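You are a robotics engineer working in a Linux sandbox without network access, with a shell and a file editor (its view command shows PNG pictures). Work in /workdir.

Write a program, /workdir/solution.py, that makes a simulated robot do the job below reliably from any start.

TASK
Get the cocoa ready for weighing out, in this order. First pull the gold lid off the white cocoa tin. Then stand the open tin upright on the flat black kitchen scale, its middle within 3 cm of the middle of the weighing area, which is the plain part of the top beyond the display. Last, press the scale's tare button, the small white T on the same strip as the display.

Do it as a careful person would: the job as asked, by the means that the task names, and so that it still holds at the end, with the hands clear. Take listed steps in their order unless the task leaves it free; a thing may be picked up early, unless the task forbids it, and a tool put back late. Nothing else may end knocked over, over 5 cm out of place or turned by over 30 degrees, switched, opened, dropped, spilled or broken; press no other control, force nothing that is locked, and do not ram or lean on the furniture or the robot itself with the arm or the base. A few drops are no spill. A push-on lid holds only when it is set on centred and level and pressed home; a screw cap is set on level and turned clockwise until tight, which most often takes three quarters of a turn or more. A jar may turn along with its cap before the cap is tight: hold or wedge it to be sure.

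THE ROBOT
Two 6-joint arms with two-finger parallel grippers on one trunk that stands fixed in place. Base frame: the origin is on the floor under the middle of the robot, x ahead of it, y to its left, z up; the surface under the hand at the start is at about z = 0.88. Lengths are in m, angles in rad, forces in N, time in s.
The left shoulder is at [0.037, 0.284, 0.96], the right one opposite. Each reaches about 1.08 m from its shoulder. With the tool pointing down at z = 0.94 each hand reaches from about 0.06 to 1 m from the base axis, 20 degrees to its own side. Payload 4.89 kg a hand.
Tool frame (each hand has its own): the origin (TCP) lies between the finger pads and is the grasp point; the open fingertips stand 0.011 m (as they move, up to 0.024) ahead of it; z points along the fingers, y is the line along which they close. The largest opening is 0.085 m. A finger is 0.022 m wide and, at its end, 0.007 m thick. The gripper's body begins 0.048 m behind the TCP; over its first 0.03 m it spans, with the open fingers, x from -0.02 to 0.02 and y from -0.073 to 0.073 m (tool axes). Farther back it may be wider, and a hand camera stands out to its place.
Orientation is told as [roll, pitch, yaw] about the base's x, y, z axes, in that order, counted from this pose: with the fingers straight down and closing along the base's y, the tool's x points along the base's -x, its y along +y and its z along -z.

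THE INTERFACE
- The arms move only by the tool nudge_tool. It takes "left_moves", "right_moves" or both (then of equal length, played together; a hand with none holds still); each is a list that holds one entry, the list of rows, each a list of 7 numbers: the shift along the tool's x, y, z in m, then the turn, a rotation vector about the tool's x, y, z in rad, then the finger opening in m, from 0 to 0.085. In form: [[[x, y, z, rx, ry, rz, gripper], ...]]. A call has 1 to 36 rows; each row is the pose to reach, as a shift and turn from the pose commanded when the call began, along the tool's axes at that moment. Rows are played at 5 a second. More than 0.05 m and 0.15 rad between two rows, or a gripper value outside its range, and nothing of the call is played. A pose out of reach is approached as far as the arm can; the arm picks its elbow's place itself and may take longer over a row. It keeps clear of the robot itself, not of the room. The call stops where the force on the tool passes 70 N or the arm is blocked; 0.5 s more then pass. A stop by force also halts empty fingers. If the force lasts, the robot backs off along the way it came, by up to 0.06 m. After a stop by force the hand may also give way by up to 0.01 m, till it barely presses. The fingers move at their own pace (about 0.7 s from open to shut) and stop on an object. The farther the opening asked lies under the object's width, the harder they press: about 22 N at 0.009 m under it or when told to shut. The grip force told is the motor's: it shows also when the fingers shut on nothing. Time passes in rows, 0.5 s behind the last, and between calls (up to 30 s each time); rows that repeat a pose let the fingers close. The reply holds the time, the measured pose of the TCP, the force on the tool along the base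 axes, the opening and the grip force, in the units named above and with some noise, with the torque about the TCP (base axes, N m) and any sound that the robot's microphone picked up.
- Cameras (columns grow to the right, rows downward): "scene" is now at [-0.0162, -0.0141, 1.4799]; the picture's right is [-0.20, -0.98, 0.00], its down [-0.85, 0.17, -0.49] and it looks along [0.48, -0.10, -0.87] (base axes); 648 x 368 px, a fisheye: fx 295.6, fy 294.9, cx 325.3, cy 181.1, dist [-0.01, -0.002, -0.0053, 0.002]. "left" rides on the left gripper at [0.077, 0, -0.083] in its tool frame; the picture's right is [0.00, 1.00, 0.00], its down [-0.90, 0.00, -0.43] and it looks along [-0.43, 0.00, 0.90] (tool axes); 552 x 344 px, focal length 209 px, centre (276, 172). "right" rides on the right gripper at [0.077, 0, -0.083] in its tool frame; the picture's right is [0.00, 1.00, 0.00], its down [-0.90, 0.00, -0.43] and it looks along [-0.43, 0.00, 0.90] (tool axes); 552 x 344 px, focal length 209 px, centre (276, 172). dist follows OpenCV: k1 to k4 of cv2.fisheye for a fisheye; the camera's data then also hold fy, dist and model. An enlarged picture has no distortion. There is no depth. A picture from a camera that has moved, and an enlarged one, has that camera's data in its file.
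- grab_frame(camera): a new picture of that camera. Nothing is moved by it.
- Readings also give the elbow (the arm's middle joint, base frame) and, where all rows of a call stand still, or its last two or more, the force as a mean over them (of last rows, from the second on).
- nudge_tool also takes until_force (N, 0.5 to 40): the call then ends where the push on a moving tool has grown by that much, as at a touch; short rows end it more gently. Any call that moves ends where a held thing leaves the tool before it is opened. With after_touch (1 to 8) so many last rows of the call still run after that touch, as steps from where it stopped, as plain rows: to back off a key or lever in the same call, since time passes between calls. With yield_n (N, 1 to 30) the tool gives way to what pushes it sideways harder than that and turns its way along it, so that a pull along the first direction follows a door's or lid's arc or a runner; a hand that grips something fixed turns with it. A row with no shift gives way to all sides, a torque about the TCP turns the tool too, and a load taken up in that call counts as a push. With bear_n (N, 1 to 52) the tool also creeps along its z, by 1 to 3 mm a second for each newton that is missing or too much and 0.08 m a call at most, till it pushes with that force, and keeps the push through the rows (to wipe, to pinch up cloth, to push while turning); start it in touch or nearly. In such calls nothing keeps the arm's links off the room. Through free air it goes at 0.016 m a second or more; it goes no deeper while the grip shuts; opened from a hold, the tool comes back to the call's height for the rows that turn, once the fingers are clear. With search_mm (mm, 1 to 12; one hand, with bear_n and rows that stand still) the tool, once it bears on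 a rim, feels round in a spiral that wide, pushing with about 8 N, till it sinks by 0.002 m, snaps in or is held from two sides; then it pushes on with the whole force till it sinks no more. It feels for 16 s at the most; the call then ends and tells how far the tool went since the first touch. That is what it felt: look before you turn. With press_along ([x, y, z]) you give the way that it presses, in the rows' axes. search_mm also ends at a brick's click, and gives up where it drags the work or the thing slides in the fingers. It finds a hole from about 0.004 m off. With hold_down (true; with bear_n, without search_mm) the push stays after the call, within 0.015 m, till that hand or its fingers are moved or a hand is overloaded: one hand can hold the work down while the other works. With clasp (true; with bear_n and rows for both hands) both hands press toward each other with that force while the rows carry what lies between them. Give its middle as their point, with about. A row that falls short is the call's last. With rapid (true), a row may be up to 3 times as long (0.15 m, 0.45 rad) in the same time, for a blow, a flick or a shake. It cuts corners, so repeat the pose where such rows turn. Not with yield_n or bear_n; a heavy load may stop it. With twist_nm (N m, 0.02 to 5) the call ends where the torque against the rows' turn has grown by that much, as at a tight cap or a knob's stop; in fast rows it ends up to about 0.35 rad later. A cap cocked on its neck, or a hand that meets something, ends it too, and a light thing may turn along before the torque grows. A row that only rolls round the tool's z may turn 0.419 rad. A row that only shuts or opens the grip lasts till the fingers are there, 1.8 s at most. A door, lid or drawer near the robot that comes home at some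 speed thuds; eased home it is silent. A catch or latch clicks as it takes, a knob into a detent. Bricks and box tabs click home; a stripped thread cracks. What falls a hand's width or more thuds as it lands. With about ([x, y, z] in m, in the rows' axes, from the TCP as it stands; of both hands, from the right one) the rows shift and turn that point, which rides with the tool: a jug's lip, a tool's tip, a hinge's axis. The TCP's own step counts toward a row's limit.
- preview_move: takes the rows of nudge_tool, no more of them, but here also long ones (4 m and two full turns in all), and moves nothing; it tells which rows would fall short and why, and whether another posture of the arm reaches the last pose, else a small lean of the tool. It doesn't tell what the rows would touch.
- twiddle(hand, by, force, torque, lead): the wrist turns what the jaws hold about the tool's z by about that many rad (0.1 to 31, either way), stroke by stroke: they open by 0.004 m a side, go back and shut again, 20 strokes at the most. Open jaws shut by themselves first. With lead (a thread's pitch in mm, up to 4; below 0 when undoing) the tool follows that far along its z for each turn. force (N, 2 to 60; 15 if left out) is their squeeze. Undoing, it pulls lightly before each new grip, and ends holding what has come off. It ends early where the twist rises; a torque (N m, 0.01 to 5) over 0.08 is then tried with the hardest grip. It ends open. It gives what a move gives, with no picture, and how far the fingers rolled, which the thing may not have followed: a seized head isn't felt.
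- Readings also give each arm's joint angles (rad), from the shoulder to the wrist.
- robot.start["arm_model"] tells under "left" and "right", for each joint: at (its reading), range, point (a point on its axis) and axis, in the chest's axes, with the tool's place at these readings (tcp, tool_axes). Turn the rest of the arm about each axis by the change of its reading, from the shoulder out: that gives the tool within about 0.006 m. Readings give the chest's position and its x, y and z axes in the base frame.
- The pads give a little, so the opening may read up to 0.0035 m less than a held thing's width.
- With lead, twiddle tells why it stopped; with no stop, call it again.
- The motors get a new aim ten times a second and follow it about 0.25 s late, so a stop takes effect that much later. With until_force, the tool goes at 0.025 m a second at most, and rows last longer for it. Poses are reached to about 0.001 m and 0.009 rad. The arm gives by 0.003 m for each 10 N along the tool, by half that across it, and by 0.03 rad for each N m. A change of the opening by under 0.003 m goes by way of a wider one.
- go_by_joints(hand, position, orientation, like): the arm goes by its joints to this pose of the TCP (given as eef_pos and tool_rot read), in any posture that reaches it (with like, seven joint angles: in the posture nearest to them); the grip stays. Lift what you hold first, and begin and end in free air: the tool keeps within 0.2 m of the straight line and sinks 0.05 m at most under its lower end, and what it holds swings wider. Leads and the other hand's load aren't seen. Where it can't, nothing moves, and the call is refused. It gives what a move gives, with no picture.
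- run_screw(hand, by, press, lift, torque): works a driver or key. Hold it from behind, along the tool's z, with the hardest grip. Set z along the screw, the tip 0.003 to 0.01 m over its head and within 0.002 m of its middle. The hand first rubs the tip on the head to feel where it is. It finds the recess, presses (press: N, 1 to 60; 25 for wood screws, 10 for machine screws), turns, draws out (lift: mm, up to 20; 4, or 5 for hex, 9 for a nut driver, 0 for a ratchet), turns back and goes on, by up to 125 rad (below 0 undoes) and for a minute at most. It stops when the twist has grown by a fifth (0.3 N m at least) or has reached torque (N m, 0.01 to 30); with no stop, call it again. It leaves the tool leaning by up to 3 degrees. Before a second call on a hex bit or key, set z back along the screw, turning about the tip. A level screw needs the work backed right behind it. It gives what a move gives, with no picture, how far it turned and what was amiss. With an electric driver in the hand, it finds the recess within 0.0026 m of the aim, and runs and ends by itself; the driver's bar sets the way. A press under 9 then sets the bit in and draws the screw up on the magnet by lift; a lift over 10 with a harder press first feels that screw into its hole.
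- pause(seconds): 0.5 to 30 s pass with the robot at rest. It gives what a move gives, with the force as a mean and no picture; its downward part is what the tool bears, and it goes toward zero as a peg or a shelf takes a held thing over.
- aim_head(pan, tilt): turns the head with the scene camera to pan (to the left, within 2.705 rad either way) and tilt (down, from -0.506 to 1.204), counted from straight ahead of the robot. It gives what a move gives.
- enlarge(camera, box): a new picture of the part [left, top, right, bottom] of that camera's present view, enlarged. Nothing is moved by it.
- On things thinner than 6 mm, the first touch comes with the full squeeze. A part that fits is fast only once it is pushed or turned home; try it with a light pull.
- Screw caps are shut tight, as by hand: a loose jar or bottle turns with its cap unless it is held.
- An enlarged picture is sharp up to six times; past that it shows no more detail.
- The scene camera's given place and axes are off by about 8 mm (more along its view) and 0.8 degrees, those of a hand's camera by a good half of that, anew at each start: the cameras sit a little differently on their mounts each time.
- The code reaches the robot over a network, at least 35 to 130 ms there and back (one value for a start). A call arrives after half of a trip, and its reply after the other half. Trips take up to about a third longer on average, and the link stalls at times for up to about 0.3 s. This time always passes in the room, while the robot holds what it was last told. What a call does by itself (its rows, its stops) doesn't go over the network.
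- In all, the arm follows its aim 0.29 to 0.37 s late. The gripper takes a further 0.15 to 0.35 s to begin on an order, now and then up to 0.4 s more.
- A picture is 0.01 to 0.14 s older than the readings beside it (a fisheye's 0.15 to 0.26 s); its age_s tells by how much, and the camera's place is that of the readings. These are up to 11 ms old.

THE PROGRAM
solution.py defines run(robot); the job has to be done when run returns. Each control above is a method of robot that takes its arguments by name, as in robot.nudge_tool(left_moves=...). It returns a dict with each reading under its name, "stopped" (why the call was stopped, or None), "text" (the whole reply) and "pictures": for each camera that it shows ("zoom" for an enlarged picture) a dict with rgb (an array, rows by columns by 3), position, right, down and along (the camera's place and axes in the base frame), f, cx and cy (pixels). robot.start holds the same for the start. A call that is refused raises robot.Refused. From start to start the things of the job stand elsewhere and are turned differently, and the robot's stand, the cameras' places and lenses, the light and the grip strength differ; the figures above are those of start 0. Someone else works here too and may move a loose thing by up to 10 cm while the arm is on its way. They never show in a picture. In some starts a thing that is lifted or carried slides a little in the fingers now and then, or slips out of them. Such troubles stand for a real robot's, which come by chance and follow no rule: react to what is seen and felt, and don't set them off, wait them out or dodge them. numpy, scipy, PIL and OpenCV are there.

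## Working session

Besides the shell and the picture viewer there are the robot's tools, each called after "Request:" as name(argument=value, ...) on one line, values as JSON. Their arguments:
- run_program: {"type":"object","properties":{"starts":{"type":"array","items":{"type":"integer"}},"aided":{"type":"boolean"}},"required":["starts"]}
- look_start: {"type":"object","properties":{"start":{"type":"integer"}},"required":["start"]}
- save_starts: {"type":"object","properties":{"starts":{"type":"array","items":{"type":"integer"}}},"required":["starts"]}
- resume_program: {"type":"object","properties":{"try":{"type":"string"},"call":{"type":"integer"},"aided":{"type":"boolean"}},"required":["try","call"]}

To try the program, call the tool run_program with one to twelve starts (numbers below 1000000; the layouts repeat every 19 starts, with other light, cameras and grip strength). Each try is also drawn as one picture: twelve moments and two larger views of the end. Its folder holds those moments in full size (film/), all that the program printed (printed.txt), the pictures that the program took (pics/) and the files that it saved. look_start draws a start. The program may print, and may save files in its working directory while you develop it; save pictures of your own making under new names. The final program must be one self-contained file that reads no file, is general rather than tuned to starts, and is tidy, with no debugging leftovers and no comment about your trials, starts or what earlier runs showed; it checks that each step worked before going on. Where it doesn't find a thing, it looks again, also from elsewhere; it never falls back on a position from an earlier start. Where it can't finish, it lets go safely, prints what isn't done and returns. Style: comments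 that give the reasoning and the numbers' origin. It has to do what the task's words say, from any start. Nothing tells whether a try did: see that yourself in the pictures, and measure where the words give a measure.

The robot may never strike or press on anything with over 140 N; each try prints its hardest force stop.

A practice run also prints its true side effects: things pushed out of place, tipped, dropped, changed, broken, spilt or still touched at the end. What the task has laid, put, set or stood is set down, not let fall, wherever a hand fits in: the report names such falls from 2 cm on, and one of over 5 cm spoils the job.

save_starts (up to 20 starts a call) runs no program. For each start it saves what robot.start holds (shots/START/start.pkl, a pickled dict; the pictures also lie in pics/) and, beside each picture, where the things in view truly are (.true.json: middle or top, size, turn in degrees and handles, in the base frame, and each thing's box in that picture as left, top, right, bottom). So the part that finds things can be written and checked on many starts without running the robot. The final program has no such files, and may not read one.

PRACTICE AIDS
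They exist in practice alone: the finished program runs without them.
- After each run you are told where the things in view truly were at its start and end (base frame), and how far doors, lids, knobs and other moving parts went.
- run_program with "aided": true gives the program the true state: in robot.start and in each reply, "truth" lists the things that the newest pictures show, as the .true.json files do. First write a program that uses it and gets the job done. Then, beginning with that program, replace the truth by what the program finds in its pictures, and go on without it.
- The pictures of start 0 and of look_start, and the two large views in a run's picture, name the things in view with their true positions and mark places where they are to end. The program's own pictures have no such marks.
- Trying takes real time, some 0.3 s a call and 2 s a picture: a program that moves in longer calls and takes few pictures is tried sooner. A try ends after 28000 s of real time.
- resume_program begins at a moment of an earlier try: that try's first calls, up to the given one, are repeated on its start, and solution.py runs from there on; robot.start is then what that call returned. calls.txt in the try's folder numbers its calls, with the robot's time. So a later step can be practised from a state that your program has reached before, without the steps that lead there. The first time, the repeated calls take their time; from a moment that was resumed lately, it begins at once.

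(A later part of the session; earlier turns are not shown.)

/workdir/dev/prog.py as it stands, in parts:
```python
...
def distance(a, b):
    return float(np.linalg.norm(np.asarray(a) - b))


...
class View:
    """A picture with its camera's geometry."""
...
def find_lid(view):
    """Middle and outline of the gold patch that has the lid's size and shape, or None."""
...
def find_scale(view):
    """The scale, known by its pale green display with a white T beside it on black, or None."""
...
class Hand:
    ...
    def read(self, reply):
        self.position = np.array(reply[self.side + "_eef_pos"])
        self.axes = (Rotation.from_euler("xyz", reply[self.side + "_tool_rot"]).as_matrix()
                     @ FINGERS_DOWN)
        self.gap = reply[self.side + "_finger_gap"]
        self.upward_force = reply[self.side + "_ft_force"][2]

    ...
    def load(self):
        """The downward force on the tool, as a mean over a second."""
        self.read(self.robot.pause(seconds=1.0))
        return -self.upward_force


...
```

```bash
cd /workdir && wc -l dev/prog.py && sed -n 1,440p dev/prog.py
```

```text
879 dev/prog.py
"""Get the cocoa ready for weighing out: lid off, tin on the scale, tare.

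The left hand holds the tin from the side and carries it. The right hand looks
down on the work with its camera, pulls the lid and presses the button. Where
the things stand comes from the pictures alone; the constants are the sizes of
the things and of the hands. Lengths are in m, angles in rad, forces in N.
"""
from collections import namedtuple

import cv2
import numpy as np
from scipy.ndimage import distance_transform_edt, gaussian_filter, label, map_coordinates
from scipy.optimize import least_squares
from scipy.spatial.transform import Rotation

COUNTER = 0.88                   # from the robot's description

# Measures of the tin, its lid and the scale.
TIN_RADIUS = 0.039
TIN_HEIGHT = 0.126
TIN_WEIGHT = 3.2                 # 325 g, as the scale tells
LID_HEIGHT = 0.018
LID_TOP = COUNTER + 0.129        # while it is on the tin
LID_RADIUS = 0.040               # of the gold band that makes its outline in a picture,
LID_BAND = (0.004, 0.0195)       # which runs this far under the rounded top
SCALE_TOP = COUNTER + 0.018
SCALE_SIZE = np.array([0.22, 0.17])
BUTTON_TOP = SCALE_TOP + 0.003
DISPLAY = np.array([0.024, 0.061])
BUTTON_ASIDE = 0.055             # the T lies this far right of the display's middle
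PAN_AHEAD = 0.104                # and the weighing area's middle this far beyond it,
PAN_OFF_MIDDLE = 0.018           # which is this far beyond the middle of the whole top

# The hands.
OPEN = 0.085
SHUT_TIP = 0.024                 # shut fingertips stand this far ahead of the TCP
TIN_GRIP = 0.06                  # the tin is held at half its height
SIDE_DIP = 0.14                  # fingers dip this much, which lifts the wrist off the counter
LID_GRIP = 0.004                 # TCP under the lid's top: the pads cover 15 mm of its skirt
FINGERS_DOWN = np.diag([-1.0, 1.0, -1.0])   # tool axes at roll = pitch = yaw = 0

STEPS = ("pull the lid off", "stand the tin on the scale", "press the tare button")
Scale = namedtuple("Scale", "pan button ahead loaded")


class Unfinished(Exception):
    """A step cannot be done."""


class Slipped(Unfinished):
    """What a hand held has left its fingers."""


def at(xy, z):
    return np.array([xy[0], xy[1], z])


def heading(angle):
    return np.array([np.cos(angle), np.sin(angle)])


def right_of(direction):
    return np.array([direction[1], -direction[0]])


def distance(a, b):
    return float(np.linalg.norm(np.asarray(a) - b))


def from_above(yaw):
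    """Tool axes with the fingers down; the camera sits on the side opposite to yaw."""
    return Rotation.from_euler("z", yaw).as_matrix() @ FINGERS_DOWN


def from_side(bearing):
    """Tool axes with the fingers nearly level along bearing and the camera on top."""
    along = at(heading(bearing) * np.cos(SIDE_DIP), -np.sin(SIDE_DIP))
    across = at(right_of(heading(bearing)), 0.0)
    return np.column_stack([np.cross(across, along), across, along])


def bearing_to(xy):
    """The bearing along which the left hand can come at a tin there and draw back again.

    The forearm comes from the robot's left side, and the wrist bends 0.35 back from its
    line. Close in front of the left shoulder that would fold the arm onto the trunk, so
    there the hand comes more nearly from straight behind. The limits are the arm's reach.
    """
    x, y = xy
    usual = min(np.arctan2(y - 0.42, x - 0.06) + 0.35, -0.33)
    close = 2.85 * y - 2 * max(x - 0.5, 0) - 0.45
    return float(np.clip(max(usual, close), -0.75, -0.08))


def grid(origin, ahead, forward, left, z):
    """Level points at these distances forward and to the left of origin."""
    f, l = np.meshgrid(forward, left, indexing="ij")
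    xy = origin + f[..., None] * ahead - l[..., None] * right_of(ahead)
    return np.dstack([xy, np.full(f.shape, z)])


# ---------------------------------------------------------------- seeing

class View:
    """A picture with its camera's geometry."""

    def __init__(self, picture, mount):
        self.told_origin = np.array(picture["position"], float)
        self.told_axes = np.column_stack([picture[key] for key in ("right", "down", "along")])
        self.focal = np.array([picture["f"], picture.get("fy", picture["f"])], float)
        self.centre = np.array([picture["cx"], picture["cy"]]) - 0.5
        self.fisheye = picture["dist"] if picture.get("model") == "fisheye" else None
        self.remount(mount)
        # Counter, wall and floor are grey and fill most of any picture, so the median
        # of the lit pixels gives the exposure and the colour cast. Grey becomes 1.
        rgb = np.asarray(picture["rgb"], np.float32)
        light = rgb.mean(axis=2)
        lit = light >= 0.6 * np.percentile(light, 75)
        self.rgb = rgb / np.maximum(np.median(rgb[lit], axis=0), 1.0)
        self.grey = self.rgb.mean(axis=2)
        self.burnt = rgb[..., :2].min(axis=2) > 235

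    def remount(self, mount):
        """Correct the camera's told place by a shift and a turn in its own axes."""
        self.origin = self.told_origin + self.told_axes @ mount[:3]
        self.axes = self.told_axes @ Rotation.from_rotvec(mount[3:]).as_matrix()

    def _bend(self, angle):
        return angle * np.polyval([*self.fisheye[::-1], 1.0], angle ** 2)

    def pixels(self, points):
        local = (points - self.origin) @ self.axes
        side, depth = local[..., :2], local[..., 2:]
        if self.fisheye is None:
            return side / np.maximum(depth, 1e-3) * self.focal + self.centre
        off = np.linalg.norm(side, axis=-1, keepdims=True) + 1e-12
        return side / off * self._bend(np.arctan2(off, depth)) * self.focal + self.centre

    def on_level(self, pixels, z):
        """Where the rays through these pixels meet the height z."""
        side = (pixels - self.centre) / self.focal
        if self.fisheye is not None:
            bent = np.linalg.norm(side, axis=-1, keepdims=True) + 1e-12
            angle = bent
            for _ in range(6):
                angle = angle + bent - self._bend(angle)
            side = side / bent * np.tan(np.minimum(angle, 1.5))
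        rays = np.column_stack([side, np.ones(len(side))]) @ self.axes.T
        return self.origin[:2] + rays[:, :2] * (z - self.origin[2]) / np.minimum(rays[:, 2:], -1e-3)

    def sample(self, points, image=None):
        """Brightness at these places in the room; 0 outside the picture."""
        return read_off(self.grey if image is None else image, self.pixels(points))


def read_off(image, pixels):
    return map_coordinates(image, [pixels[..., 1], pixels[..., 0]], order=1)


def gold_pixels(view):
    """Which pixels are gold, and how strongly each is tinted that way."""
    red, green, blue = cv2.split(cv2.GaussianBlur(view.rgb, (0, 0), 0.7))
    # Gold has little blue, and more green than orange or brown things have. The 0.5
    # keeps the faint glow on dark things beside the lid from counting as tinted.
    tint = ((red + green) / 2 - blue) / ((red + green) / 2 + 0.5)
    return (tint > 0.3) & (green > 0.62 * red) & (green < 1.08 * red), tint


def gold_outlines(view):
    """The outline of each gold patch, as up to 90 points between the pixels."""
    gold, tint = gold_pixels(view)
    # A lamp can burn the lid's top out to white, so patches are tried with that part too.
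    for mask, strength in ((gold, tint), (gold | view.burnt, np.maximum(tint, 0.5 * view.burnt))):
        mask = cv2.morphologyEx(mask.astype(np.uint8), cv2.MORPH_CLOSE, np.ones((5, 5), np.uint8))
        for contour in cv2.findContours(mask, cv2.RETR_EXTERNAL, cv2.CHAIN_APPROX_NONE)[0]:
            hull = cv2.convexHull(contour)[:, 0]
            if cv2.contourArea(hull) > 120 and gold[contour[:, 0, 1], contour[:, 0, 0]].mean() > 0.2:
                outline = outer_edge(hull, strength)
                if len(outline) >= 45:
                    yield outline


def outer_edge(hull, tint):
    """Along a hull, the points where a third of the gold's tint is reached from outside."""
    loop = np.vstack([hull, hull[:1]])
    length = np.r_[0, np.cumsum(np.linalg.norm(np.diff(loop, axis=0), axis=1))]
    marks = np.linspace(0, length[-1], 90, endpoint=False)
    points = np.column_stack([np.interp(marks, length, loop[:, k]) for k in (0, 1)])
    outward = points - points.mean(axis=0)
    outward /= np.linalg.norm(outward, axis=1, keepdims=True)
    inward = np.arange(5, -3, -0.1)
    tinted = read_off(tint, points[:, None] + inward[:, None] * outward[:, None]) > 0.21
    edges = points + outward * (inward[tinted.argmax(axis=1), None] - 0.2)   # blur adds 0.2 px
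    inside = ((edges > 2) & (edges < np.array(tint.shape[::-1]) - 3)).all(axis=1)
    return edges[tinted.any(axis=1) & ~tinted[:, 0] & inside]


def lid_misfit(view, outline, middle):
    """By how many mm each outline ray misses grazing the lid of a tin that stands at middle."""
    upper = view.on_level(outline, LID_TOP - LID_BAND[0])
    run = view.on_level(outline, LID_TOP - LID_BAND[1]) - upper
    share = np.clip(((middle - upper) * run).sum(1) / ((run * run).sum(1) + 1e-12), 0, 1)
    return 1000 * (np.linalg.norm(upper + share[:, None] * run - middle, axis=1) - LID_RADIUS)


def find_lid(view):
    """Middle and outline of the gold patch that has the lid's size and shape, or None."""
    best, most = None, 49                         # over half of the 90 points must fit
    for outline in gold_outlines(view):
        fit = least_squares(lambda x: lid_misfit(view, outline, x[:2]) - 1000 * x[2],
                            [*view.on_level(outline, LID_TOP).mean(axis=0), 0.0], loss="soft_l1")
        fitting = int((np.abs(fit.fun) < 2.5).sum())
        # From close by, a camera that is 25 mm off along its view gets the radius 7 mm wrong.
        if fitting > most and abs(fit.x[2]) < 0.007:
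            best, most = (fit.x[:2], outline), fitting
    return best


def lid_over_mouth(view, tin):
    """Seen from above: the middle of a lid that covers the tin, even partly, or None."""
    offsets = np.arange(-0.09, 0.09, 0.002)
    places = grid(tin, heading(0), offsets, offsets, LID_TOP)
    gold = view.sample(places, gold_pixels(view)[0].astype(float)) > 0.5
    mouth = np.linalg.norm(places[..., :2] - tin, axis=-1) < TIN_RADIUS
    lid = find_lid(view)
    if lid and distance(lid[0], tin) < TIN_RADIUS + LID_RADIUS:
        return lid[0]
    # A lid that lies askew on the rim has no round outline.
    return places[gold, :2].mean(axis=0) if gold[mouth].mean() > 0.3 else None


def fit_mount(sightings, middle, middle_known):
    """How a hand camera really sits, from (view, lid outline) pairs.

    Returns the mount, the lid's middle and the worst view's typical misfit in mm.
    """
    # The spreads follow the robot's description: about 5 mm, more along the view, and 0.4 degrees.
    spread = np.r_[0.003, 0.003, 0.007, 0.006, 0.006, 0.006, [1e-4 if middle_known else 1.0] * 2]
    guess = np.r_[np.zeros(6), middle]

    def misfits(x):
        for view, _ in sightings:
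            view.remount(x[:6])
        return [lid_misfit(view, outline, x[6:]) for view, outline in sightings]

    x = least_squares(lambda x: np.concatenate(misfits(x) + [(x - guess) / spread]),
                      guess, loss="soft_l1", x_scale=0.001).x
    return x[:6], x[6:], max(np.median(np.abs(m)) for m in misfits(x))


def find_scale(view):
    """The scale, known by its pale green display with a white T beside it on black, or None."""
    step = 0.002
    corner = np.array([0.25, -0.6])               # the plan covers all that the hands reach
    plan = view.sample(grid(corner, heading(0), np.arange(0, 0.8, step),
                            np.arange(0, 1.2, step), SCALE_TOP))
    best, best_match = None, 0.85
    # The black top has 0.3 of the counter's brightness and the display 0.8 to 1.1.
    for level in (0.5, 0.62, 0.75):
        pale = (plan > level).astype(np.uint8)
        for contour in cv2.findContours(pale, cv2.RETR_LIST, cv2.CHAIN_APPROX_SIMPLE)[0]:
            (column, row), sides, degrees = cv2.minAreaRect(contour)
            if np.abs(np.sort(sides) * step - DISPLAY).max() > 0.009:
                continue
            display = corner + step * np.array([row, column])
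            across = heading(np.radians((0 if sides[0] > sides[1] else 90) - degrees))
            for ahead in (across, -across):
                match, scale = read_scale(view, display, ahead)
                if match > best_match:
                    best, best_match = scale, match
    return best


def read_scale(view, display, ahead):
    """How well a scale fits with its display here and its plate toward ahead, and that scale."""
    def patch(forward, left, z=SCALE_TOP):
        return grid(display, ahead, np.arange(*forward, 0.0005), np.arange(*left, 0.0005), z)

    strip = patch((-0.02, 0.03), (-0.075, 0.075))
    offsets = np.abs((strip[..., :2] - display) @ np.column_stack([ahead, right_of(ahead)]))
    beyond = (offsets - DISPLAY / 2).max(axis=-1)
    seen = view.sample(strip)
    face, around = seen[beyond < 0], seen[beyond > 0.004]
    pale, black = np.percentile(face, 80), np.median(around) + 1e-3
    red, green, blue = (view.sample(strip[beyond < 0], view.rgb[..., k]).mean() for k in range(3))
    places = patch((-0.008, 0.008), (-BUTTON_ASIDE - 0.01, -BUTTON_ASIDE + 0.01), BUTTON_TOP)
    key = view.sample(places) - black
    white = np.maximum(key - key.max() / 2, 0)
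    # A display is evenly pale but for its digits, and all round it the strip is evenly black.
    match = min(np.mean(face > (pale + black) / 2) + 0.25, np.mean(np.abs(around / black - 1) < 0.5))
    greenish = 1.03 < 2 * green / (red + blue) < 1.2          # 1.07 on this display
    small_mark = key.max() > 0.3 * pale and np.mean(white > 0) < 0.35
    if not (pale > 2 * black and greenish and small_mark):
        return 0.0, None
    button = (places[..., :2] * white[..., None]).sum(axis=(0, 1)) / white.sum()
    # "0 g" is 30 mm wide; the tin's three digits make that 50 mm.
    darkest = view.sample(patch((-0.007, 0.007), (-0.0275, 0.0275))).min(axis=0)
    loaded = np.ptp(np.flatnonzero(darkest <= (pale + darkest.min()) / 2)) * 0.0005 > 0.04
    # The line from the display to the T gives the turn more finely than the display's sides.
    turned = -right_of(button - display) / distance(button, display)
    return match, Scale(display + PAN_AHEAD * turned, button, turned, loaded)


def beyond_scale(scale, xy):
    """How far these places lie outside the scale's top; negative on it."""
    offsets = (xy - scale.pan) @ np.column_stack([scale.ahead, right_of(scale.ahead)])
    return (np.abs(offsets + (PAN_OFF_MIDDLE, 0)) - SCALE_SIZE / 2).max(axis=-1)


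def level_at(scale, xy):
    return np.where(beyond_scale(scale, xy) < 0, SCALE_TOP, COUNTER)


def tin_scores(view, middles, feet, blur):
    """For each middle, the share of an upright tin's outline that lies on edges."""
    smooth = cv2.GaussianBlur(np.log(view.grey + 0.15), (0, 0), blur)
    slopes = np.gradient(smooth)[::-1]
    toward = view.origin[:2] - middles
    facing = np.arctan2(toward[:, 1:], toward[:, :1])
    half = np.arccos(np.minimum(TIN_RADIUS / np.linalg.norm(toward, axis=1, keepdims=True), 1))
    wall = np.linspace(0, TIN_HEIGHT, 13)
    curves = [(facing + np.linspace(0, 2 * np.pi, 41), TIN_HEIGHT),     # the rim
              (facing + half * np.linspace(-1, 1, 17), 0.0),            # the foot's near side
              (facing + half, wall), (facing - half, wall)]             # the two sides
    hits = []
    for angle, height in curves:
        pixels = view.pixels(np.dstack(np.broadcast_arrays(
            middles[:, :1] + TIN_RADIUS * np.cos(angle), middles[:, 1:] + TIN_RADIUS * np.sin(angle),
            feet[:, None] + height)))
        run = np.diff(pixels, axis=1)
        run /= np.linalg.norm(run, axis=-1, keepdims=True) + 1e-9
        du, dv = (read_off(slope, (pixels[:, 1:] + pixels[:, :-1]) / 2) for slope in slopes)
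        across = np.abs(du * run[..., 1] - dv * run[..., 0])
        along = np.abs(du * run[..., 0] + dv * run[..., 1])
        # An edge counts if it runs the outline's way; a step of 8 % counts in full.
        hits.append(np.clip((across - 2 * along) * blur / 0.03, 0, 1))
    return np.hstack(hits).mean(axis=1)


def find_open_tin(view, near, scale):
    """Middle of the open tin, if it stands upright on the counter or the scale, or None."""
    middle = near
    # First as far around as a thing may be moved, then finely.
    for reach, step, blur in ((0.12, 0.003, 1.5), (0.004, 0.0005, 1.0)):
        offsets = np.arange(-reach, reach + step / 2, step)
        middles = grid(middle, heading(0), offsets, offsets, 0)[..., :2].reshape(-1, 2)
        scores = tin_scores(view, middles, level_at(scale, middles), blur)
        middle = middles[scores.argmax()]
    return middle if scores.max() > 0.55 else None          # clutter reaches about half


def free_spots(view, tin, ahead):
    """Bare places on the counter to the right of the held tin, the best first."""
    step = 0.004
    forward, left = np.arange(-0.1, 0.34, step), np.arange(-0.4, -0.04, step)
    places = grid(tin, ahead, forward, left, COUNTER)
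    plan = view.sample(places, cv2.GaussianBlur(view.grey, (0, 0), 1.5))
    # Bare counter is even grey once its speckle is blurred; things and its edge are not.
    slope = np.hypot(*np.gradient(gaussian_filter(plan, 0.8)))
    bare = (slope < 0.022) & (plan > 0.6)
    regions, _ = label(bare)
    # The floor is bare too, but the counter is what lies beside the tin's own foot.
    away = np.linalg.norm(places[..., :2] - tin, axis=-1)
    beside = (away < 0.18) & (np.abs(places[..., 0] - tin[0]) < TIN_RADIUS)
    counter = regions == np.bincount(regions[beside & bare], minlength=1).argmax()
    room = distance_transform_edt(np.pad(counter & bare, 1))[1:-1, 1:-1] * step
    # Both grippers are 0.073 wide to each side: the lid goes aside and ahead, or well aside.
    room[left > np.where(forward < 0.06, -0.2, -0.13)[:, None]] = 0
    # The fingers leave the lid forward. With the lid 0.024 short of a patch's middle, it and
    # their way fit in a radius of 0.067. Given 0.02 to spare, the nearer the better.
    merit = np.minimum(room, 0.087) - 0.05 * away
    # Glare can hide the counter's front edge, so rather beyond the tin than short of it.
    merit -= 0.15 * np.maximum(tin[0] + 0.06 - places[..., 0], 0)
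    spots = []
    while room.max() > 0.06 and len(spots) < 3:
        middle = places[room > 0.06][merit[room > 0.06].argmax(), :2]
        spots.append(middle - 0.024 * ahead)
        room[np.linalg.norm(places[..., :2] - middle, axis=-1) < 0.05] = 0
    return spots


# ---------------------------------------------------------------- moving

class Hand:
    """One arm with its gripper and camera, moved to poses in the base frame."""

    def __init__(self, robot, side):
        self.robot, self.side = robot, side
        self.opening = OPEN
        self.holding = False
        self.mount = np.zeros(6)
        self.read(robot.start)

    def read(self, reply):
        self.position = np.array(reply[self.side + "_eef_pos"])
        self.axes = (Rotation.from_euler("xyz", reply[self.side + "_tool_rot"]).as_matrix()
                     @ FINGERS_DOWN)
        self.gap = reply[self.side + "_finger_gap"]
        self.upward_force = reply[self.side + "_ft_force"][2]

    @property
    def xy(self):
        return self.position[:2]

    def look(self):
        return View(self.robot.grab_frame(camera=self.side)["pictures"][self.side], self.mount)

    def _play(self, position, axes, step, rest, **options):
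        """One straight move and rest rows of standing still; tells why it stopped, if it did."""
        shift = self.axes.T @ (position - self.position)
        turn = Rotation.from_matrix(self.axes.T @ axes).as_rotvec()
        count = max(np.linalg.norm(shift) / step, np.linalg.norm(turn) / 0.13)   # limit: 0.15 a row
        count = int(np.clip(np.ceil(count), 1, 36 - rest))
        rows = [[*(np.r_[shift, turn] * min(k / count, 1)).tolist(), self.opening]
                for k in range(1, count + rest + 1)]
        reply = self.robot.nudge_tool(**{self.side + "_moves": [rows]}, **options)
        self.read(reply)
        emptied = self.holding and self.gap < 0.06
        if emptied or "left the tool" in (reply["stopped"] or ""):
            self.holding = False
            raise Slipped("a hand lost what it held")
        return reply["stopped"]

    def move(self, position, axes=None, step=0.04, within=0.01):
        """Go through free air. With within=None a pose just out of reach will do."""
        axes = self.axes if axes is None else axes
        for _ in range(3):
            # The arm lags by 0.35 s and swings a little: three rows of rest let it settle.
            stopped = self._play(position, axes, step, 3)
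            if stopped:
                raise Unfinished(f"the {self.side} arm was stopped ({stopped})")
            if within is None or distance(self.position, position) <= within:
                return
        if distance(self.position, position) > 0.01:
            raise Unfinished(f"the {self.side} arm does not reach {np.round(position, 2)}")

    def feel(self, position, force, axes=None, step=0.004):
        """Go slowly toward position; tells whether a touch of this force ended the way."""
        axes = self.axes if axes is None else axes
        return bool(self._play(position, axes, step, 2, until_force=force))
```

```bash
cd /workdir && sed -n 440,900p dev/prog.py
```

```text
        return bool(self._play(position, axes, step, 2, until_force=force))

    def rise(self, z, step=0.04):
        self.move(at(self.xy, z), step=step)

    def grip(self, opening):
        self.opening, self.holding = opening, False
        self._play(self.position, self.axes, 1.0, 1)
        self.holding = opening == 0 and self.gap > 0.06      # tin and lid are both wider

    def load(self):
        """The downward force on the tool, as a mean over a second."""
        self.read(self.robot.pause(seconds=1.0))
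        return -self.upward_force


# ---------------------------------------------------------------- the job

class Job:
    def __init__(self, robot):
        self.robot = robot
        self.left, self.right = Hand(robot, "left"), Hand(robot, "right")
        self.bearing = 0.0       # along which the left hand comes at the tin
        self.tin = None          # where the tin was last seen or held
        self.scale = None        # the scale as last seen
        self.empty_load = 0.0    # what the left hand reads while it bears nothing
        self.to_do = STEPS

    @property
    def foot(self):
        """The height of what the tin stands on."""
        return COUNTER if self.scale is None else float(level_at(self.scale, self.tin))

    def do(self):
        self.clear_the_view()
        self.hold_closed_tin()
        self.pull_lid()
        for _ in range(3):
            self.to_do = STEPS[1:]
            self.stand_tin_on_scale()
            self.to_do = STEPS[2:]
            self.press_tare()
            if self.tin_is_on_pan(0.03):
                return
        self.to_do = STEPS[1:]
        raise Unfinished("the tin does not stay on the weighing area")

    # ------------------------------------------------------------ looking for things

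    def clear_the_view(self):
        """Take both hands aside and turn the left one level, high above the counter."""
        self.right.move(np.array([0.5, -0.3, 1.17]), from_above(0))
        self.left.move(np.array([0.5, 0.36, 1.2]), from_above(0))
        # Level fingers need the posture with the wrist flipped, which rows cannot change to.
        turn = Rotation.from_matrix(from_side(-0.1) @ FINGERS_DOWN).as_euler("xyz")
        self.left.read(self.robot.go_by_joints(
            hand="left", position=[0.56, 0.36, 1.13], orientation=turn.tolist(),
            like=[-0.2, -0.2, 0.0, 2.1, 0.2, -1.2, 0.0]))

    def look_from_head(self, pan, tilt):
        self.robot.aim_head(pan=pan, tilt=tilt)
        self.robot.pause(seconds=0.5)             # the fisheye's picture is up to 0.26 s old
        return View(self.robot.grab_frame(camera="scene")["pictures"]["scene"], np.zeros(6))

    def search(self, find, name):
        """Look over the counter from the head and then from the right hand till find succeeds."""
        for pan, tilt in ((0.0, 0.8), (-0.5, 0.9), (0.5, 0.9)):
            found = find(self.look_from_head(pan, tilt))
            if found:
                return found
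        self.right.rise(1.2)
        for xy in ((0.5, -0.3), (0.5, -0.1), (0.65, -0.1), (0.55, 0.05), (0.65, -0.3)):
            self.right.move(at(xy, 1.22), from_above(0), within=None)
            found = find(self.right.look())
            if found:
                return found
        raise Unfinished(f"the {name} is nowhere to be seen")

    def aim_at(self, tin):
        self.tin, self.bearing = tin, bearing_to(tin)

    def watch_tin(self):
        """Hover with the camera nearly straight over the lid and room for the left hand below."""
        self.right.move(at(self.tin - 0.045 * heading(self.bearing), LID_TOP + 0.17),
                        from_above(self.bearing + np.pi), within=None)

    def measure_tin(self):
        """Find the tin to a millimetre or two, and with it how the right camera sits.

        The open fingers clear the tin by only 3.5 mm a side, less than the camera's
        error. That error turns with the hand while the lid stays, so views from three
        sides tell them apart. A fourth view shows whether the tin kept still.
        """
        for _ in range(4):
            self.aim_at(self.search(find_lid, "gold lid")[0])
            sightings = []
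            for share, offset, height in ((0.0, 0.06, 0.18), (0.5, -0.02, 0.09), (1.0, 0.06, 0.08)):
                yaw = share * (self.bearing + np.pi)
                self.right.move(at(self.tin + offset * heading(yaw), LID_TOP + height),
                                from_above(yaw), within=None)
                view = self.right.look()
                lid = find_lid(view)
                if not lid:
                    break
                self.aim_at(lid[0])
                sightings.append((view, lid[1]))
            else:
                self.right.mount, middle, misfit = fit_mount(sightings, self.tin, False)
                self.aim_at(middle)
                self.watch_tin()
                lid = find_lid(self.right.look())
                if misfit < 1.2 and lid and distance(lid[0], middle) < 0.003:
                    self.scale = find_scale(sightings[0][0])    # the highest view is the widest
                    return
                self.right.mount = np.zeros(6)
            self.right.rise(1.2)
            self.right.move(np.array([0.5, -0.3, 1.2]), from_above(0))
        raise Unfinished("the tin's place could not be measured")

    def watch_scale(self):
        """Find the scale from its right, where neither the tin nor the left hand hides it."""
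        for attempt in range(4):
            if self.scale is None or attempt == 2:
                self.scale = self.search(find_scale, "scale")
            pan = self.scale.pan
            offset = (-0.1, -0.24) if attempt % 2 == 0 else (-0.16, -0.17)
            # At this height the fingertips pass 0.08 above a tin on the scale.
            self.right.move(at(pan + offset, 1.12), from_above(0), within=None)
            if self.see_scale() and distance(self.scale.pan, pan) < 0.05:
                return
        raise Unfinished("the scale could not be seen from close by")

    def see_scale(self):
        """Look from where the right hand is; nobody moves a thing by more than 0.1 m."""
        scale = find_scale(self.right.look())
        if scale is None or distance(scale.pan, self.scale.pan) > 0.15:
            return False
        self.scale = scale
        return True

    def scale_stays(self):
        """Whether the scale is where it was. Any doubt is settled by a look from elsewhere."""
        pan = self.scale.pan
        if not self.see_scale() or distance(self.scale.pan, pan) > 0.008:
            self.watch_scale()
        return distance(self.scale.pan, pan) <= 0.008

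    # ------------------------------------------------------------ taking hold of the tin

    def stand_off(self):
        """Bring the left hand behind the tin, high enough to pass over it."""
        self.left.move(at(self.tin - 0.11 * heading(self.bearing), self.foot + 0.19),
                       from_side(self.bearing))

    def reach_round_tin(self, tin_stays):
        """Lower the left hand, slide it round the tin and shut it; tells whether it holds."""
        ahead, height = heading(self.bearing), self.foot + TIN_GRIP
        behind = at(self.tin - 0.08 * ahead, height)        # fingertips 0.03 short of the wall
        # A tin that was just moved may stand under the hand, so it comes down gently.
        if not self.left.feel(behind, 3, from_side(self.bearing), step=0.015) and tin_stays():
            self.left.move(behind, from_side(self.bearing), within=0.0012)
            # 2 N at this height would tip the tin, so any touch ends the way.
            touched = self.left.feel(at(self.tin, height), 1.8, step=0.015)
            if not touched and tin_stays():
                self.empty_load = self.left.load()
                self.left.grip(0.0)
                if abs(self.left.gap - 2 * TIN_RADIUS) < 0.005:
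                    return True
                self.left.grip(OPEN)
            self.left.move(behind, step=0.015)
        self.left.rise(self.foot + 0.19)
        return False

    def hold_closed_tin(self):
        """Grip the tin where it stands, checking at each stage that nobody has moved it."""
        def tin_stays():
            lid = find_lid(self.right.look())
            return lid is not None and distance(lid[0], self.tin) < 0.003

        self.measure_tin()
        for _ in range(6):
            self.stand_off()
            if tin_stays():
                # The tin's place is known now, so it also shows how the left camera sits.
                view = self.left.look()
                lid = find_lid(view)
                if lid:
                    self.left.mount = fit_mount([(view, lid[1])], self.tin, True)[0]
                if self.reach_round_tin(tin_stays):
                    return
            self.follow_closed_tin()
        raise Unfinished("the tin could not be gripped")

    def follow_closed_tin(self):
        """Take up the tin's new place: roughly from here, then exactly from above it."""
        for _ in range(2):
            lid = find_lid(self.right.look())
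            if not lid:
                self.left.move(np.array([0.45, 0.36, 1.13]), from_side(-0.2))
                self.measure_tin()
                return
            self.aim_at(lid[0])
            self.stand_off()
            self.watch_tin()

    def hold_open_tin(self):
        """Grip the open tin anew, guided by the left camera."""
        for turn in (0.0, 0.2, -0.15):
            for _ in range(3):
                self.bearing = bearing_to(self.tin) + turn
                self.stand_off()
                found = find_open_tin(self.left.look(), self.tin, self.scale)
                if found is None:
                    break
                # The camera's correction holds best from the very stand-off it was made at.
                squarely = distance(found, self.tin) < 0.006
                self.tin = found
                if squarely and self.reach_round_tin(lambda: True):
                    return
        raise Unfinished("the open tin was not found upright")

    def let_go_of_tin(self):
        """Open, draw the fingers straight back and rise clear."""
        self.tin = self.left.xy
        self.left.grip(OPEN)
        self.left.move(self.left.position - at(0.085 * self.left.axes[:2, 2], 0), step=0.015)
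        self.left.rise(self.foot + 0.19)

    # ------------------------------------------------------------ the lid

    def pull_lid(self):
        """Pull the lid off while the left hand holds the tin down, and lay it on the counter."""
        ahead = heading(self.bearing)
        # The shut fingers have centred the tin across; along them the camera's measure holds.
        self.tin = self.left.xy + ahead * ((self.tin - self.left.xy) @ ahead)
        spots = self.find_room_for_lid()
        lid = self.tin
        for _ in range(4):
            try:
                self.grip_lid(lid)
                self.right.rise(LID_TOP + 0.026, step=0.003)    # the skirt clears the rim by 12 mm
                if self.right.holding:
                    self.lay_down_lid(lid, spots)
            except Slipped:
                print("The lid has slipped out of the fingers; unless it covers the tin, it is left.")
            self.right.grip(OPEN)
            self.right.rise(LID_TOP + 0.17)
            self.watch_tin()
            lid = lid_over_mouth(self.right.look(), self.tin)
            if lid is None:
                return
            if distance(lid, self.tin) < 0.004:
                lid = self.tin
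        raise Unfinished("the lid does not come off")

    def find_room_for_lid(self):
        ahead = heading(self.bearing)
        for forward, aside in ((0.09, 0.14), (0.03, 0.2)):
            self.right.move(at(self.tin + forward * ahead + aside * right_of(ahead), 1.2),
                            from_above(self.bearing + np.pi), within=None)
            spots = free_spots(self.right.look(), self.tin, ahead)
            if spots:
                return spots
        raise Unfinished("there is no bare place for the lid")

    def grip_lid(self, lid):
        """Shut the right hand on the lid's skirt.

        The skirt is as wide as the open fingers, so they cannot come down over its
        middle. They come down where the chord is 15 mm shorter and slide in sideways.
        """
        height = LID_TOP - LID_GRIP
        # The skirt has sixteen flats, 0.084 across, and its corners wedge even in open fingers.
        # Of four turns a quarter of a flat apart, one brings flats under the pads.
        for bearing in self.bearing + np.pi / 32 * np.array([0, -2, -1, 1]):
            entry = lid + 0.036 * heading(bearing)
            if self.right.holding:
                self.right.grip(OPEN)
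                self.right.move(at(self.right.xy + 0.028 * self.right.axes[:2, 0], height), step=0.01)
                self.right.move(at(entry, height), from_above(bearing + np.pi), within=0.0012)
            else:
                self.right.move(at(entry, LID_TOP + 0.025), from_above(bearing + np.pi), within=0.0012)
                if self.right.feel(at(entry, height), 5, step=0.01):
                    return
            # The pads are 22 mm wide, so 8 mm off the middle they still cover the widest place.
            self.right.feel(at(lid + 0.008 * heading(bearing), height), 12, step=0.01)
            self.right.grip(0.0)
            if self.right.gap < OPEN:
                return

    def lay_down_lid(self, lid, spots):
        offset = self.right.xy - lid
        resting = COUNTER + LID_HEIGHT - LID_GRIP
        ahead = heading(self.bearing)
        for spot in spots:
            # The left camera stands behind the tin at the lid's height, so not backward at first.
            aside = spot + ahead * max((lid - spot) @ ahead, 0)
            self.right.move(at(aside + offset, self.right.position[2]), step=0.03)
            self.right.move(at(spot + offset, resting + 0.025), step=0.03)
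            touched = self.right.feel(at(spot + offset, resting - 0.008), 3)
            # A touch well above the counter is some thing, and none at all is beyond its edge.
            if touched and self.right.position[2] < resting + 0.012:
                self.slide_off_lid()
                return
            self.right.rise(resting + 0.08)
        raise Unfinished("the lid found no place to lie")

    def slide_off_lid(self):
        """Leave the lid as it was entered, sideways, and feel that it has stayed behind."""
        spot, height = self.right.xy, self.right.position[2]
        for _ in range(3):
            self.right.grip(OPEN)
            self.right.move(at(self.right.xy + 0.04 * self.right.axes[:2, 0], height + 0.002), step=0.01)
            self.right.rise(height + 0.025, step=0.015)
            self.right.grip(0.07)
            if self.right.gap < 0.075:
                return
            self.right.move(at(spot, height + 0.025), step=0.015)
            self.right.feel(at(spot, height - 0.005), 3)
        raise Unfinished("the lid sticks in the fingers")

    # ------------------------------------------------------------ the scale

    def stand_tin_on_scale(self):
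        self.watch_scale()
        for _ in range(6):
            if not self.left.holding:
                self.hold_open_tin()
            try:
                self.carry_tin()
            except Slipped as slip:
                print(f"Taking a new grip: {slip}.")
                self.let_go_of_tin()
                continue
            self.let_go_of_tin()
            # 3 cm are allowed, of which 1 cm is kept for the camera's error.
            if self.tin_is_on_pan(0.02):
                return
        raise Unfinished("the tin does not stand in the middle of the weighing area")

    def carry_tin(self):
        """Carry the tin to the weighing area and lower it till the scale bears it."""
        resting = SCALE_TOP + TIN_GRIP
        self.left.rise(resting + 0.02, step=0.01)     # clears the scale even if it slides a little
        if not self.tin_hangs_free():
            raise Slipped("the tin did not come up with the hand")
        # Things stand close behind and beside the scale, so the last stretch comes from the front.
        if self.foot == COUNTER:
            self.carry_to(self.scale.pan - (0.2, 0))
            self.scale_stays()
        for _ in range(4):
            self.carry_to(self.scale.pan)
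            if self.scale_stays():
                # The full weight has to go over to the scale before the fingers open.
                if self.left.feel(at(self.left.xy, resting - 0.012), TIN_WEIGHT + 0.8, step=0.003):
                    return
                self.left.rise(resting + 0.02, step=0.01)
        raise Unfinished("the tin could not be set down on the scale")

    def carry_to(self, xy):
        """Carry the tin level, stopping at once if it slides down onto something or bumps."""
        for _ in range(5):
            height = self.left.position[2]
            if not self.left.feel(at(xy, height), 2, from_side(bearing_to(xy)), step=0.02):
                return
            # Across the scale's edge the tin would tip if let go, so there it is only lifted.
            level_ground = abs(beyond_scale(self.scale, self.left.xy)) > TIN_RADIUS + 0.005
            if level_ground and not self.tin_hangs_free():
                raise Slipped("the tin has slid down in the fingers")
            self.left.rise(height + 0.012, step=0.01)
        raise Unfinished("something is in the tin's way")

    def tin_hangs_free(self):
        return self.left.load() - self.empty_load > TIN_WEIGHT / 2

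    def tin_is_on_pan(self, within):
        """Whether the open tin is seen upright this close to the weighing area's middle."""
        self.watch_scale()
        for hand in (self.right, self.left):
            found = find_open_tin(hand.look(), self.scale.pan, self.scale)
            if found is not None:
                return distance(found, self.scale.pan) < within
        return False

    def press_tare(self):
        """Press the T with the shut fingertips till the display shows zero under the tin."""
        self.left.move(self.left.position + at((-0.135, 0.14), 0), within=None)
        self.right.grip(0.0)
        for _ in range(4):
            # Square to the scale, the gripper's flat side faces the tin, 0.04 away from it.
            ahead = self.scale.ahead
            square = from_above(float(np.clip(np.arctan2(ahead[1], ahead[0]), -1.2, 1.2)))
            self.right.move(at(self.scale.button - 0.02 * ahead + 0.03 * right_of(ahead), 1.05),
                            square, within=None)
            if not self.scale_stays():
                continue
            self.right.move(at(self.scale.button, 0.99), square)
            if not self.scale_stays():
                self.right.rise(1.05)
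                continue
            touching = BUTTON_TOP + SHUT_TIP
            self.right.move(at(self.scale.button, touching + 0.012), square, within=0.002)
            # The button gives way by 2 mm at a few newtons; 6 N take it to its stop.
            pressed = self.right.feel(at(self.scale.button, touching - 0.012), 6, step=0.003)
            self.right.rise(0.99)
            zeroed = pressed and self.see_scale() and not self.scale.loaded
            self.right.move(at(self.right.xy - 0.02 * ahead + 0.03 * right_of(ahead), 1.05), within=None)
            if zeroed:
                self.right.grip(OPEN)
                return
        raise Unfinished("the display does not go to zero")

    # ------------------------------------------------------------ giving up

    def let_go(self):
        """Set down whatever is still held, and take the hands away."""
        for hand in (self.right, self.left):
            try:
                if hand is self.left and hand.holding:
                    if self.tin_hangs_free():
                        hand.feel(at(hand.xy, COUNTER + TIN_GRIP - 0.005), TIN_WEIGHT + 0.8)
                    self.let_go_of_tin()
                elif hand.holding:
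                    if hand.feel(at(hand.xy, COUNTER + 0.008), 3, step=0.01):
                        self.slide_off_lid()
                if hand.position[2] < 1.05:
                    hand.rise(1.07)
            except (Unfinished, self.robot.Refused) as trouble:
                print(f"The {hand.side} hand stays where it is: {trouble}.")


def run(robot):
    job = Job(robot)
    try:
        job.do()
    except (Unfinished, robot.Refused) as trouble:
        job.let_go()
        print(f"Not done: {', '.join(job.to_do)}. Reason: {trouble}.")
    else:
        print("Done: the open tin stands on the scale, and the scale is tared.")
```

```bash
cd /workdir && ls shots/300 shots/300/pics && cat shots/300/pics/*scene*.true.json | head -c 2500; echo; cat dev/data.py
```

```text
shots/300:
pics
start.pkl

shots/300/pics:
000_left.json
000_left.png
000_left.true.json
000_right.json
000_right.png
000_right.true.json
000_scene.json
000_scene.png
000_scene.true.json
{"time_s": 0.0, "things": [{"name": "cocoa tin", "centre": [0.404, -0.173, 0.943], "size": [0.078, 0.078, 0.126], "yaw": -83.0, "tilt": 0, "foot_top_z": [0.88, 1.006], "box": [420, 209, 463, 254]}, {"name": "kitchen scale pan", "top": [0.718, 0.085, 0.898], "size": [0.146, 0.14], "yaw": -90.0}, {"name": "kitchen scale tare button", "centre": [0.614, 0.03, 0.899], "handles": [[0.614, 0.03, 0.901]], "moves": "slides", "axis": [0.0, 0.0, -1.0], "now": -0.0, "shut_open": [0.0, 0.002]}, {"name": "lid", "centre": [0.404, -0.173, 1.0], "size": [0.086, 0.086, 0.018], "yaw": -83.0, "tilt": 0, "foot_top_z": [0.991, 1.009], "box": [433, 196, 470, 230]}, {"name": "microwave power dial", "centre": [0.69, 0.276, 1.074], "handles": [[0.69, 0.276, 1.074]], "moves": "turns", "axis": [1.0, 0.0, 0.0], "pivot": [0.704, 0.276, 1.074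], "now": 180.0, "shut_open": [0.0, 180.0], "box": [288, 76, 302, 93]}, {"name": "microwave timer dial", "centre": [0.69, 0.276, 0.977], "handles": [[0.69, 0.276, 0.977]], "moves": "turns", "axis": [1.0, 0.0, 0.0], "pivot": [0.704, 0.276, 0.977], "now": 0.0, "shut_open": [0.0, 300.0], "box": [290, 105, 305, 120]}, {"name": "kitchen scale", "centre": [0.7, 0.085, 0.889], "size": [0.17, 0.22, 0.018], "yaw": -90.0, "tilt": 0, "foot_top_z": [0.88, 0.898], "box": [324, 117, 387, 169]}, {"name": "mug", "centre": [0.68, -0.35, 0.927], "size": [0.116, 0.078, 0.095], "yaw": 180.0, "tilt": 0, "foot_top_z": [0.88, 0.975], "handles": [[0.626, -0.35, 0.935]], "box": [476, 140, 509, 180]}, {"name": "used plate", "centre": [0.67, -0.175, 0.89], "size": [0.2, 0.197, 0.02], "yaw": -90.0, "tilt": 0, "foot_top_z": [0.88, 0.9], "box": [408, 140, 468, 188]}, {"name": "tea towel", "centre": [0.513, 0.42, 0.883], "corners": [[0.63, 0.258, 0.881], [0.631, 0.586, 0.881], [0.403, 0.584, 0.882], [0.399, 0.253, 0.881]], "top_z": 0.896, "own_corners": [[0.399, 0.253, 0.881], [0.404, 0.255, 0.883], [0.403, 0.262, 0.884], [0.403, 0.266, 0.886]], "lies_open": 0.27, "box": [174, 130, 298, 208]}, {"name": "used cup", "centre": [0.795, -0.055, 0.92], "size": [0.118, 0.086, 0.08], "yaw": 70.0, "tilt": 0, "foot_top_z": [0.88, 0.96], "handles": [[0.814, -0.002, 0.931]], "box": [388, 108, 424, 143]}, {"name": "dish brush", "centre": [0.728, -0.455, 0.9], "size": [0.25, 0.05, 0.039], "yaw": 0.0, "tilt": 0, "foot_top_z": [0.88, 0.919], "handles": [[0.663, -0.456, 0.893]], "box": [503, 141, 521, 200]}, {"name": "worn sponge", "centre": [0.782, -0.365, 0.892], "corners": [[0.812, -0.405, 0.8
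import pickle, cv2, numpy as np
STARTS=[1,2,3,4,5,6,7,8,9,10,11,15]
def shots(run):
    S=pickle.load(open(f'/workdir/runs/{run}/shots.pkl','rb'))
    for s in S:
        s['pic']['rgb']=cv2.imdecode(s['pic']['rgb'],1)
    return S
def get(S,cam,tag):
    return [s for s in S if s['cam']==cam and s['tag']==tag]
def mont(ims,cols,out,w=None,labels=None):
    o=[]
    for i,im in enumerate(ims):
        im=np.ascontiguousarray(im)
        if im.ndim==2: im=np.dstack([im]*3)
        if w: im=cv2.resize(im,(w,int(im.shape[0]*w/im.shape[1])),interpolation=cv2.INTER_AREA if w<im.shape[1] else cv2.INTER_CUBIC)
        else: im=im.copy()
        if labels: cv2.putText(im,str(labels[i]),(3,12),0,0.45,(255,0,0),1)
        o.append(im)
    W=max(i.shape[1] for i in o); rows=[o[i:i+cols] for i in range(0,len(o),cols)]
    H=sum(max(i.shape[0] for i in r) for r in rows); M=np.zeros((H,W*cols,3),np.uint8); y=0
    for r in rows:
        for j,im in enumerate(r): M[y:y+im.shape[0],j*W:j*W+im.shape[1]]=im
        y+=max(i.shape[0] for i in r)
    cv2.imwrite(out,M[...,::-1])
```

```bash
cd /workdir/dev && cat > t14.py <<'EOF'
import pickle, json, sys, numpy as np
from multiprocessing import Pool
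from prog import *
def one(n):
    st=pickle.load(open(f'/workdir/shots/{n}/start.pkl','rb'))
    truth={}
    for cam in ('scene','left','right'):
        for t in json.load(open(f'/workdir/shots/{n}/pics/000_{cam}.true.json'))['things']:
            truth.setdefault(t['name'],t)
    out=[]
    for cam in ('scene','left','right'):
        T={t['name']:t for t in json.load(open(f'/workdir/shots/{n}/pics/000_{cam}.true.json'))['things']}
        v=View(st['pictures'][cam],np.zeros(6))
        l=find_lid(v); s=find_scale(v)
        lt=truth.get('lid'); pt=truth.get('kitchen scale pan')
        le=None if l is None else (round(1000*distance(l[0],np.array(lt['centre'][:2]))) if lt else 'FP')
        se=None if s is None else (round(1000*distance(s.pan,np.array(pt['top'][:2]))) if pt else 'FP')
        out.append((cam,le,T.get('lid',{}).get('box'),se,T.get('kitchen scale',{}).get('box')))
    return n,out
if __name__=='__main__':
    with Pool(6) as p: R=p.map(one,range(300,380))
    pickle.dump(R,open('t14.pkl','wb'))
    for cam in range(3):
        le=[o[cam][1] for n,o in R]; se=[o[cam][3] for n,o in R]
        print(R[0][1][cam][0],'lid found',sum(x is not None for x in le),'in view',sum(o[cam][2] is not None for n,o in R),'max',sorted([x for x in le if x not in (None,'FP')])[-6:],'FP',le.count('FP'))
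        print('   scale found',sum(x is not None for x in se),'in view',sum(o[cam][4] is not None for n,o in R),'max',sorted([x for x in se if x not in (None,'FP')])[-6:],'FP',se.count('FP'))
    for n,o in R:
        for c,le,lb,se,sb in o:
            if (le not in (None,) and (le=='FP' or le>25)) or (se is not None and (se=='FP' or se>30)): print('BAD',n,c,le,lb,se,sb)
    for n,o in R:
        for c,le,lb,se,sb in o:
            if le is None and lb is not None and c!='scene':
                if lb[0]>3 and lb[1]>3 and lb[2]<549 and lb[3]<341: print('missed lid',n,c,lb)
            if le is None and lb is not None and c=='scene': print('missed lid',n,c,lb)
EOF
time python t14.py
```

```text
scene lid found 80 in view 80 max [21, 21, 22, 25, 27, 28] FP 0
   scale found 79 in view 67 max [28, 30, 30, 30, 36, 39] FP 0
left lid found 63 in view 64 max [16, 17, 18, 21, 21, 24] FP 0
   scale found 74 in view 67 max [11, 11, 11, 11, 14, 15] FP 0
right lid found 79 in view 79 max [9, 9, 9, 9, 10, 10] FP 0
   scale found 56 in view 67 max [13, 13, 14, 14, 15, 17] FP 0
BAD 340 scene 27 [382, 212, 418, 243] 36 [307, 148, 366, 192]
BAD 343 scene 28 [462, 112, 494, 143] 39 None
real	0m24.499s
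user	0m44.938s
sys	0m1.492s
```

```bash
cd /workdir && awk '{ if (length($0) > 100) print FILENAME": "FNR": "length($0) }' dev/prog.py; python - <<'EOF'
import ast,re,json,glob
src=open('/workdir/dev/prog.py').read()
tree=ast.parse(src)
names=set()
for n in ast.walk(tree):
    if isinstance(n,(ast.FunctionDef,ast.ClassDef)): names.add(n.name)
    if isinstance(n,ast.Name) and isinstance(n.ctx,ast.Store): names.add(n.id)
    if isinstance(n,ast.Attribute) and isinstance(n.ctx,ast.Store): names.add(n.attr)
    if isinstance(n,(ast.Import,ast.ImportFrom)):
        for a in n.names: names.add(a.asname or a.name)
    if isinstance(n,ast.arg): names.add(n.arg)
loads=set()
for n in ast.walk(tree):
    if isinstance(n,ast.Name) and isinstance(n.ctx,ast.Load): loads.add(n.id)
    if isinstance(n,ast.Attribute) and isinstance(n.ctx,ast.Load): loads.add(n.attr)
print('never read:',sorted(names-loads))
print('file access:',re.findall(r'open\(|pickle|imwrite|imread|truth|os\.',src))
# are the fixed measures the same at every start?
import collections
C=collections.defaultdict(set)
for f in glob.glob('/workdir/shots/*/pics/*.true.json'):
    for t in json.load(open(f))['things']:
        if t['name'] in('cocoa tin','lid','kitchen scale'):
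            C[t['name']].add((tuple(t['size']),tuple(t['foot_top_z'])))
print(dict(C))
EOF
grep -n -i -E "trial|start|run " dev/prog.py
```

```text
dev/prog.py: 177: 101
dev/prog.py: 290: 101
dev/prog.py: 328: 101
dev/prog.py: 684: 102
dev/prog.py: 718: 102
dev/prog.py: 721: 103
dev/prog.py: 752: 105
dev/prog.py: 846: 105
never read: ['_', '__init__']
file access: []
{'cocoa tin': {((0.078, 0.078, 0.126), (0.88, 1.006))}, 'lid': {((0.086, 0.086, 0.018), (0.991, 1.009))}, 'kitchen scale': {((0.17, 0.22, 0.018), (0.88, 0.898))}}
201:    run = view.on_level(outline, LID_TOP - LID_BAND[1]) - upper
202:    share = np.clip(((middle - upper) * run).sum(1) / ((run * run).sum(1) + 1e-12), 0, 1)
203:    return 1000 * (np.linalg.norm(upper + share[:, None] * run - middle, axis=1) - LID_RADIUS)
330:        run = np.diff(pixels, axis=1)
331:        run /= np.linalg.norm(run, axis=-1, keepdims=True) + 1e-9
392:        self.read(robot.start)
```

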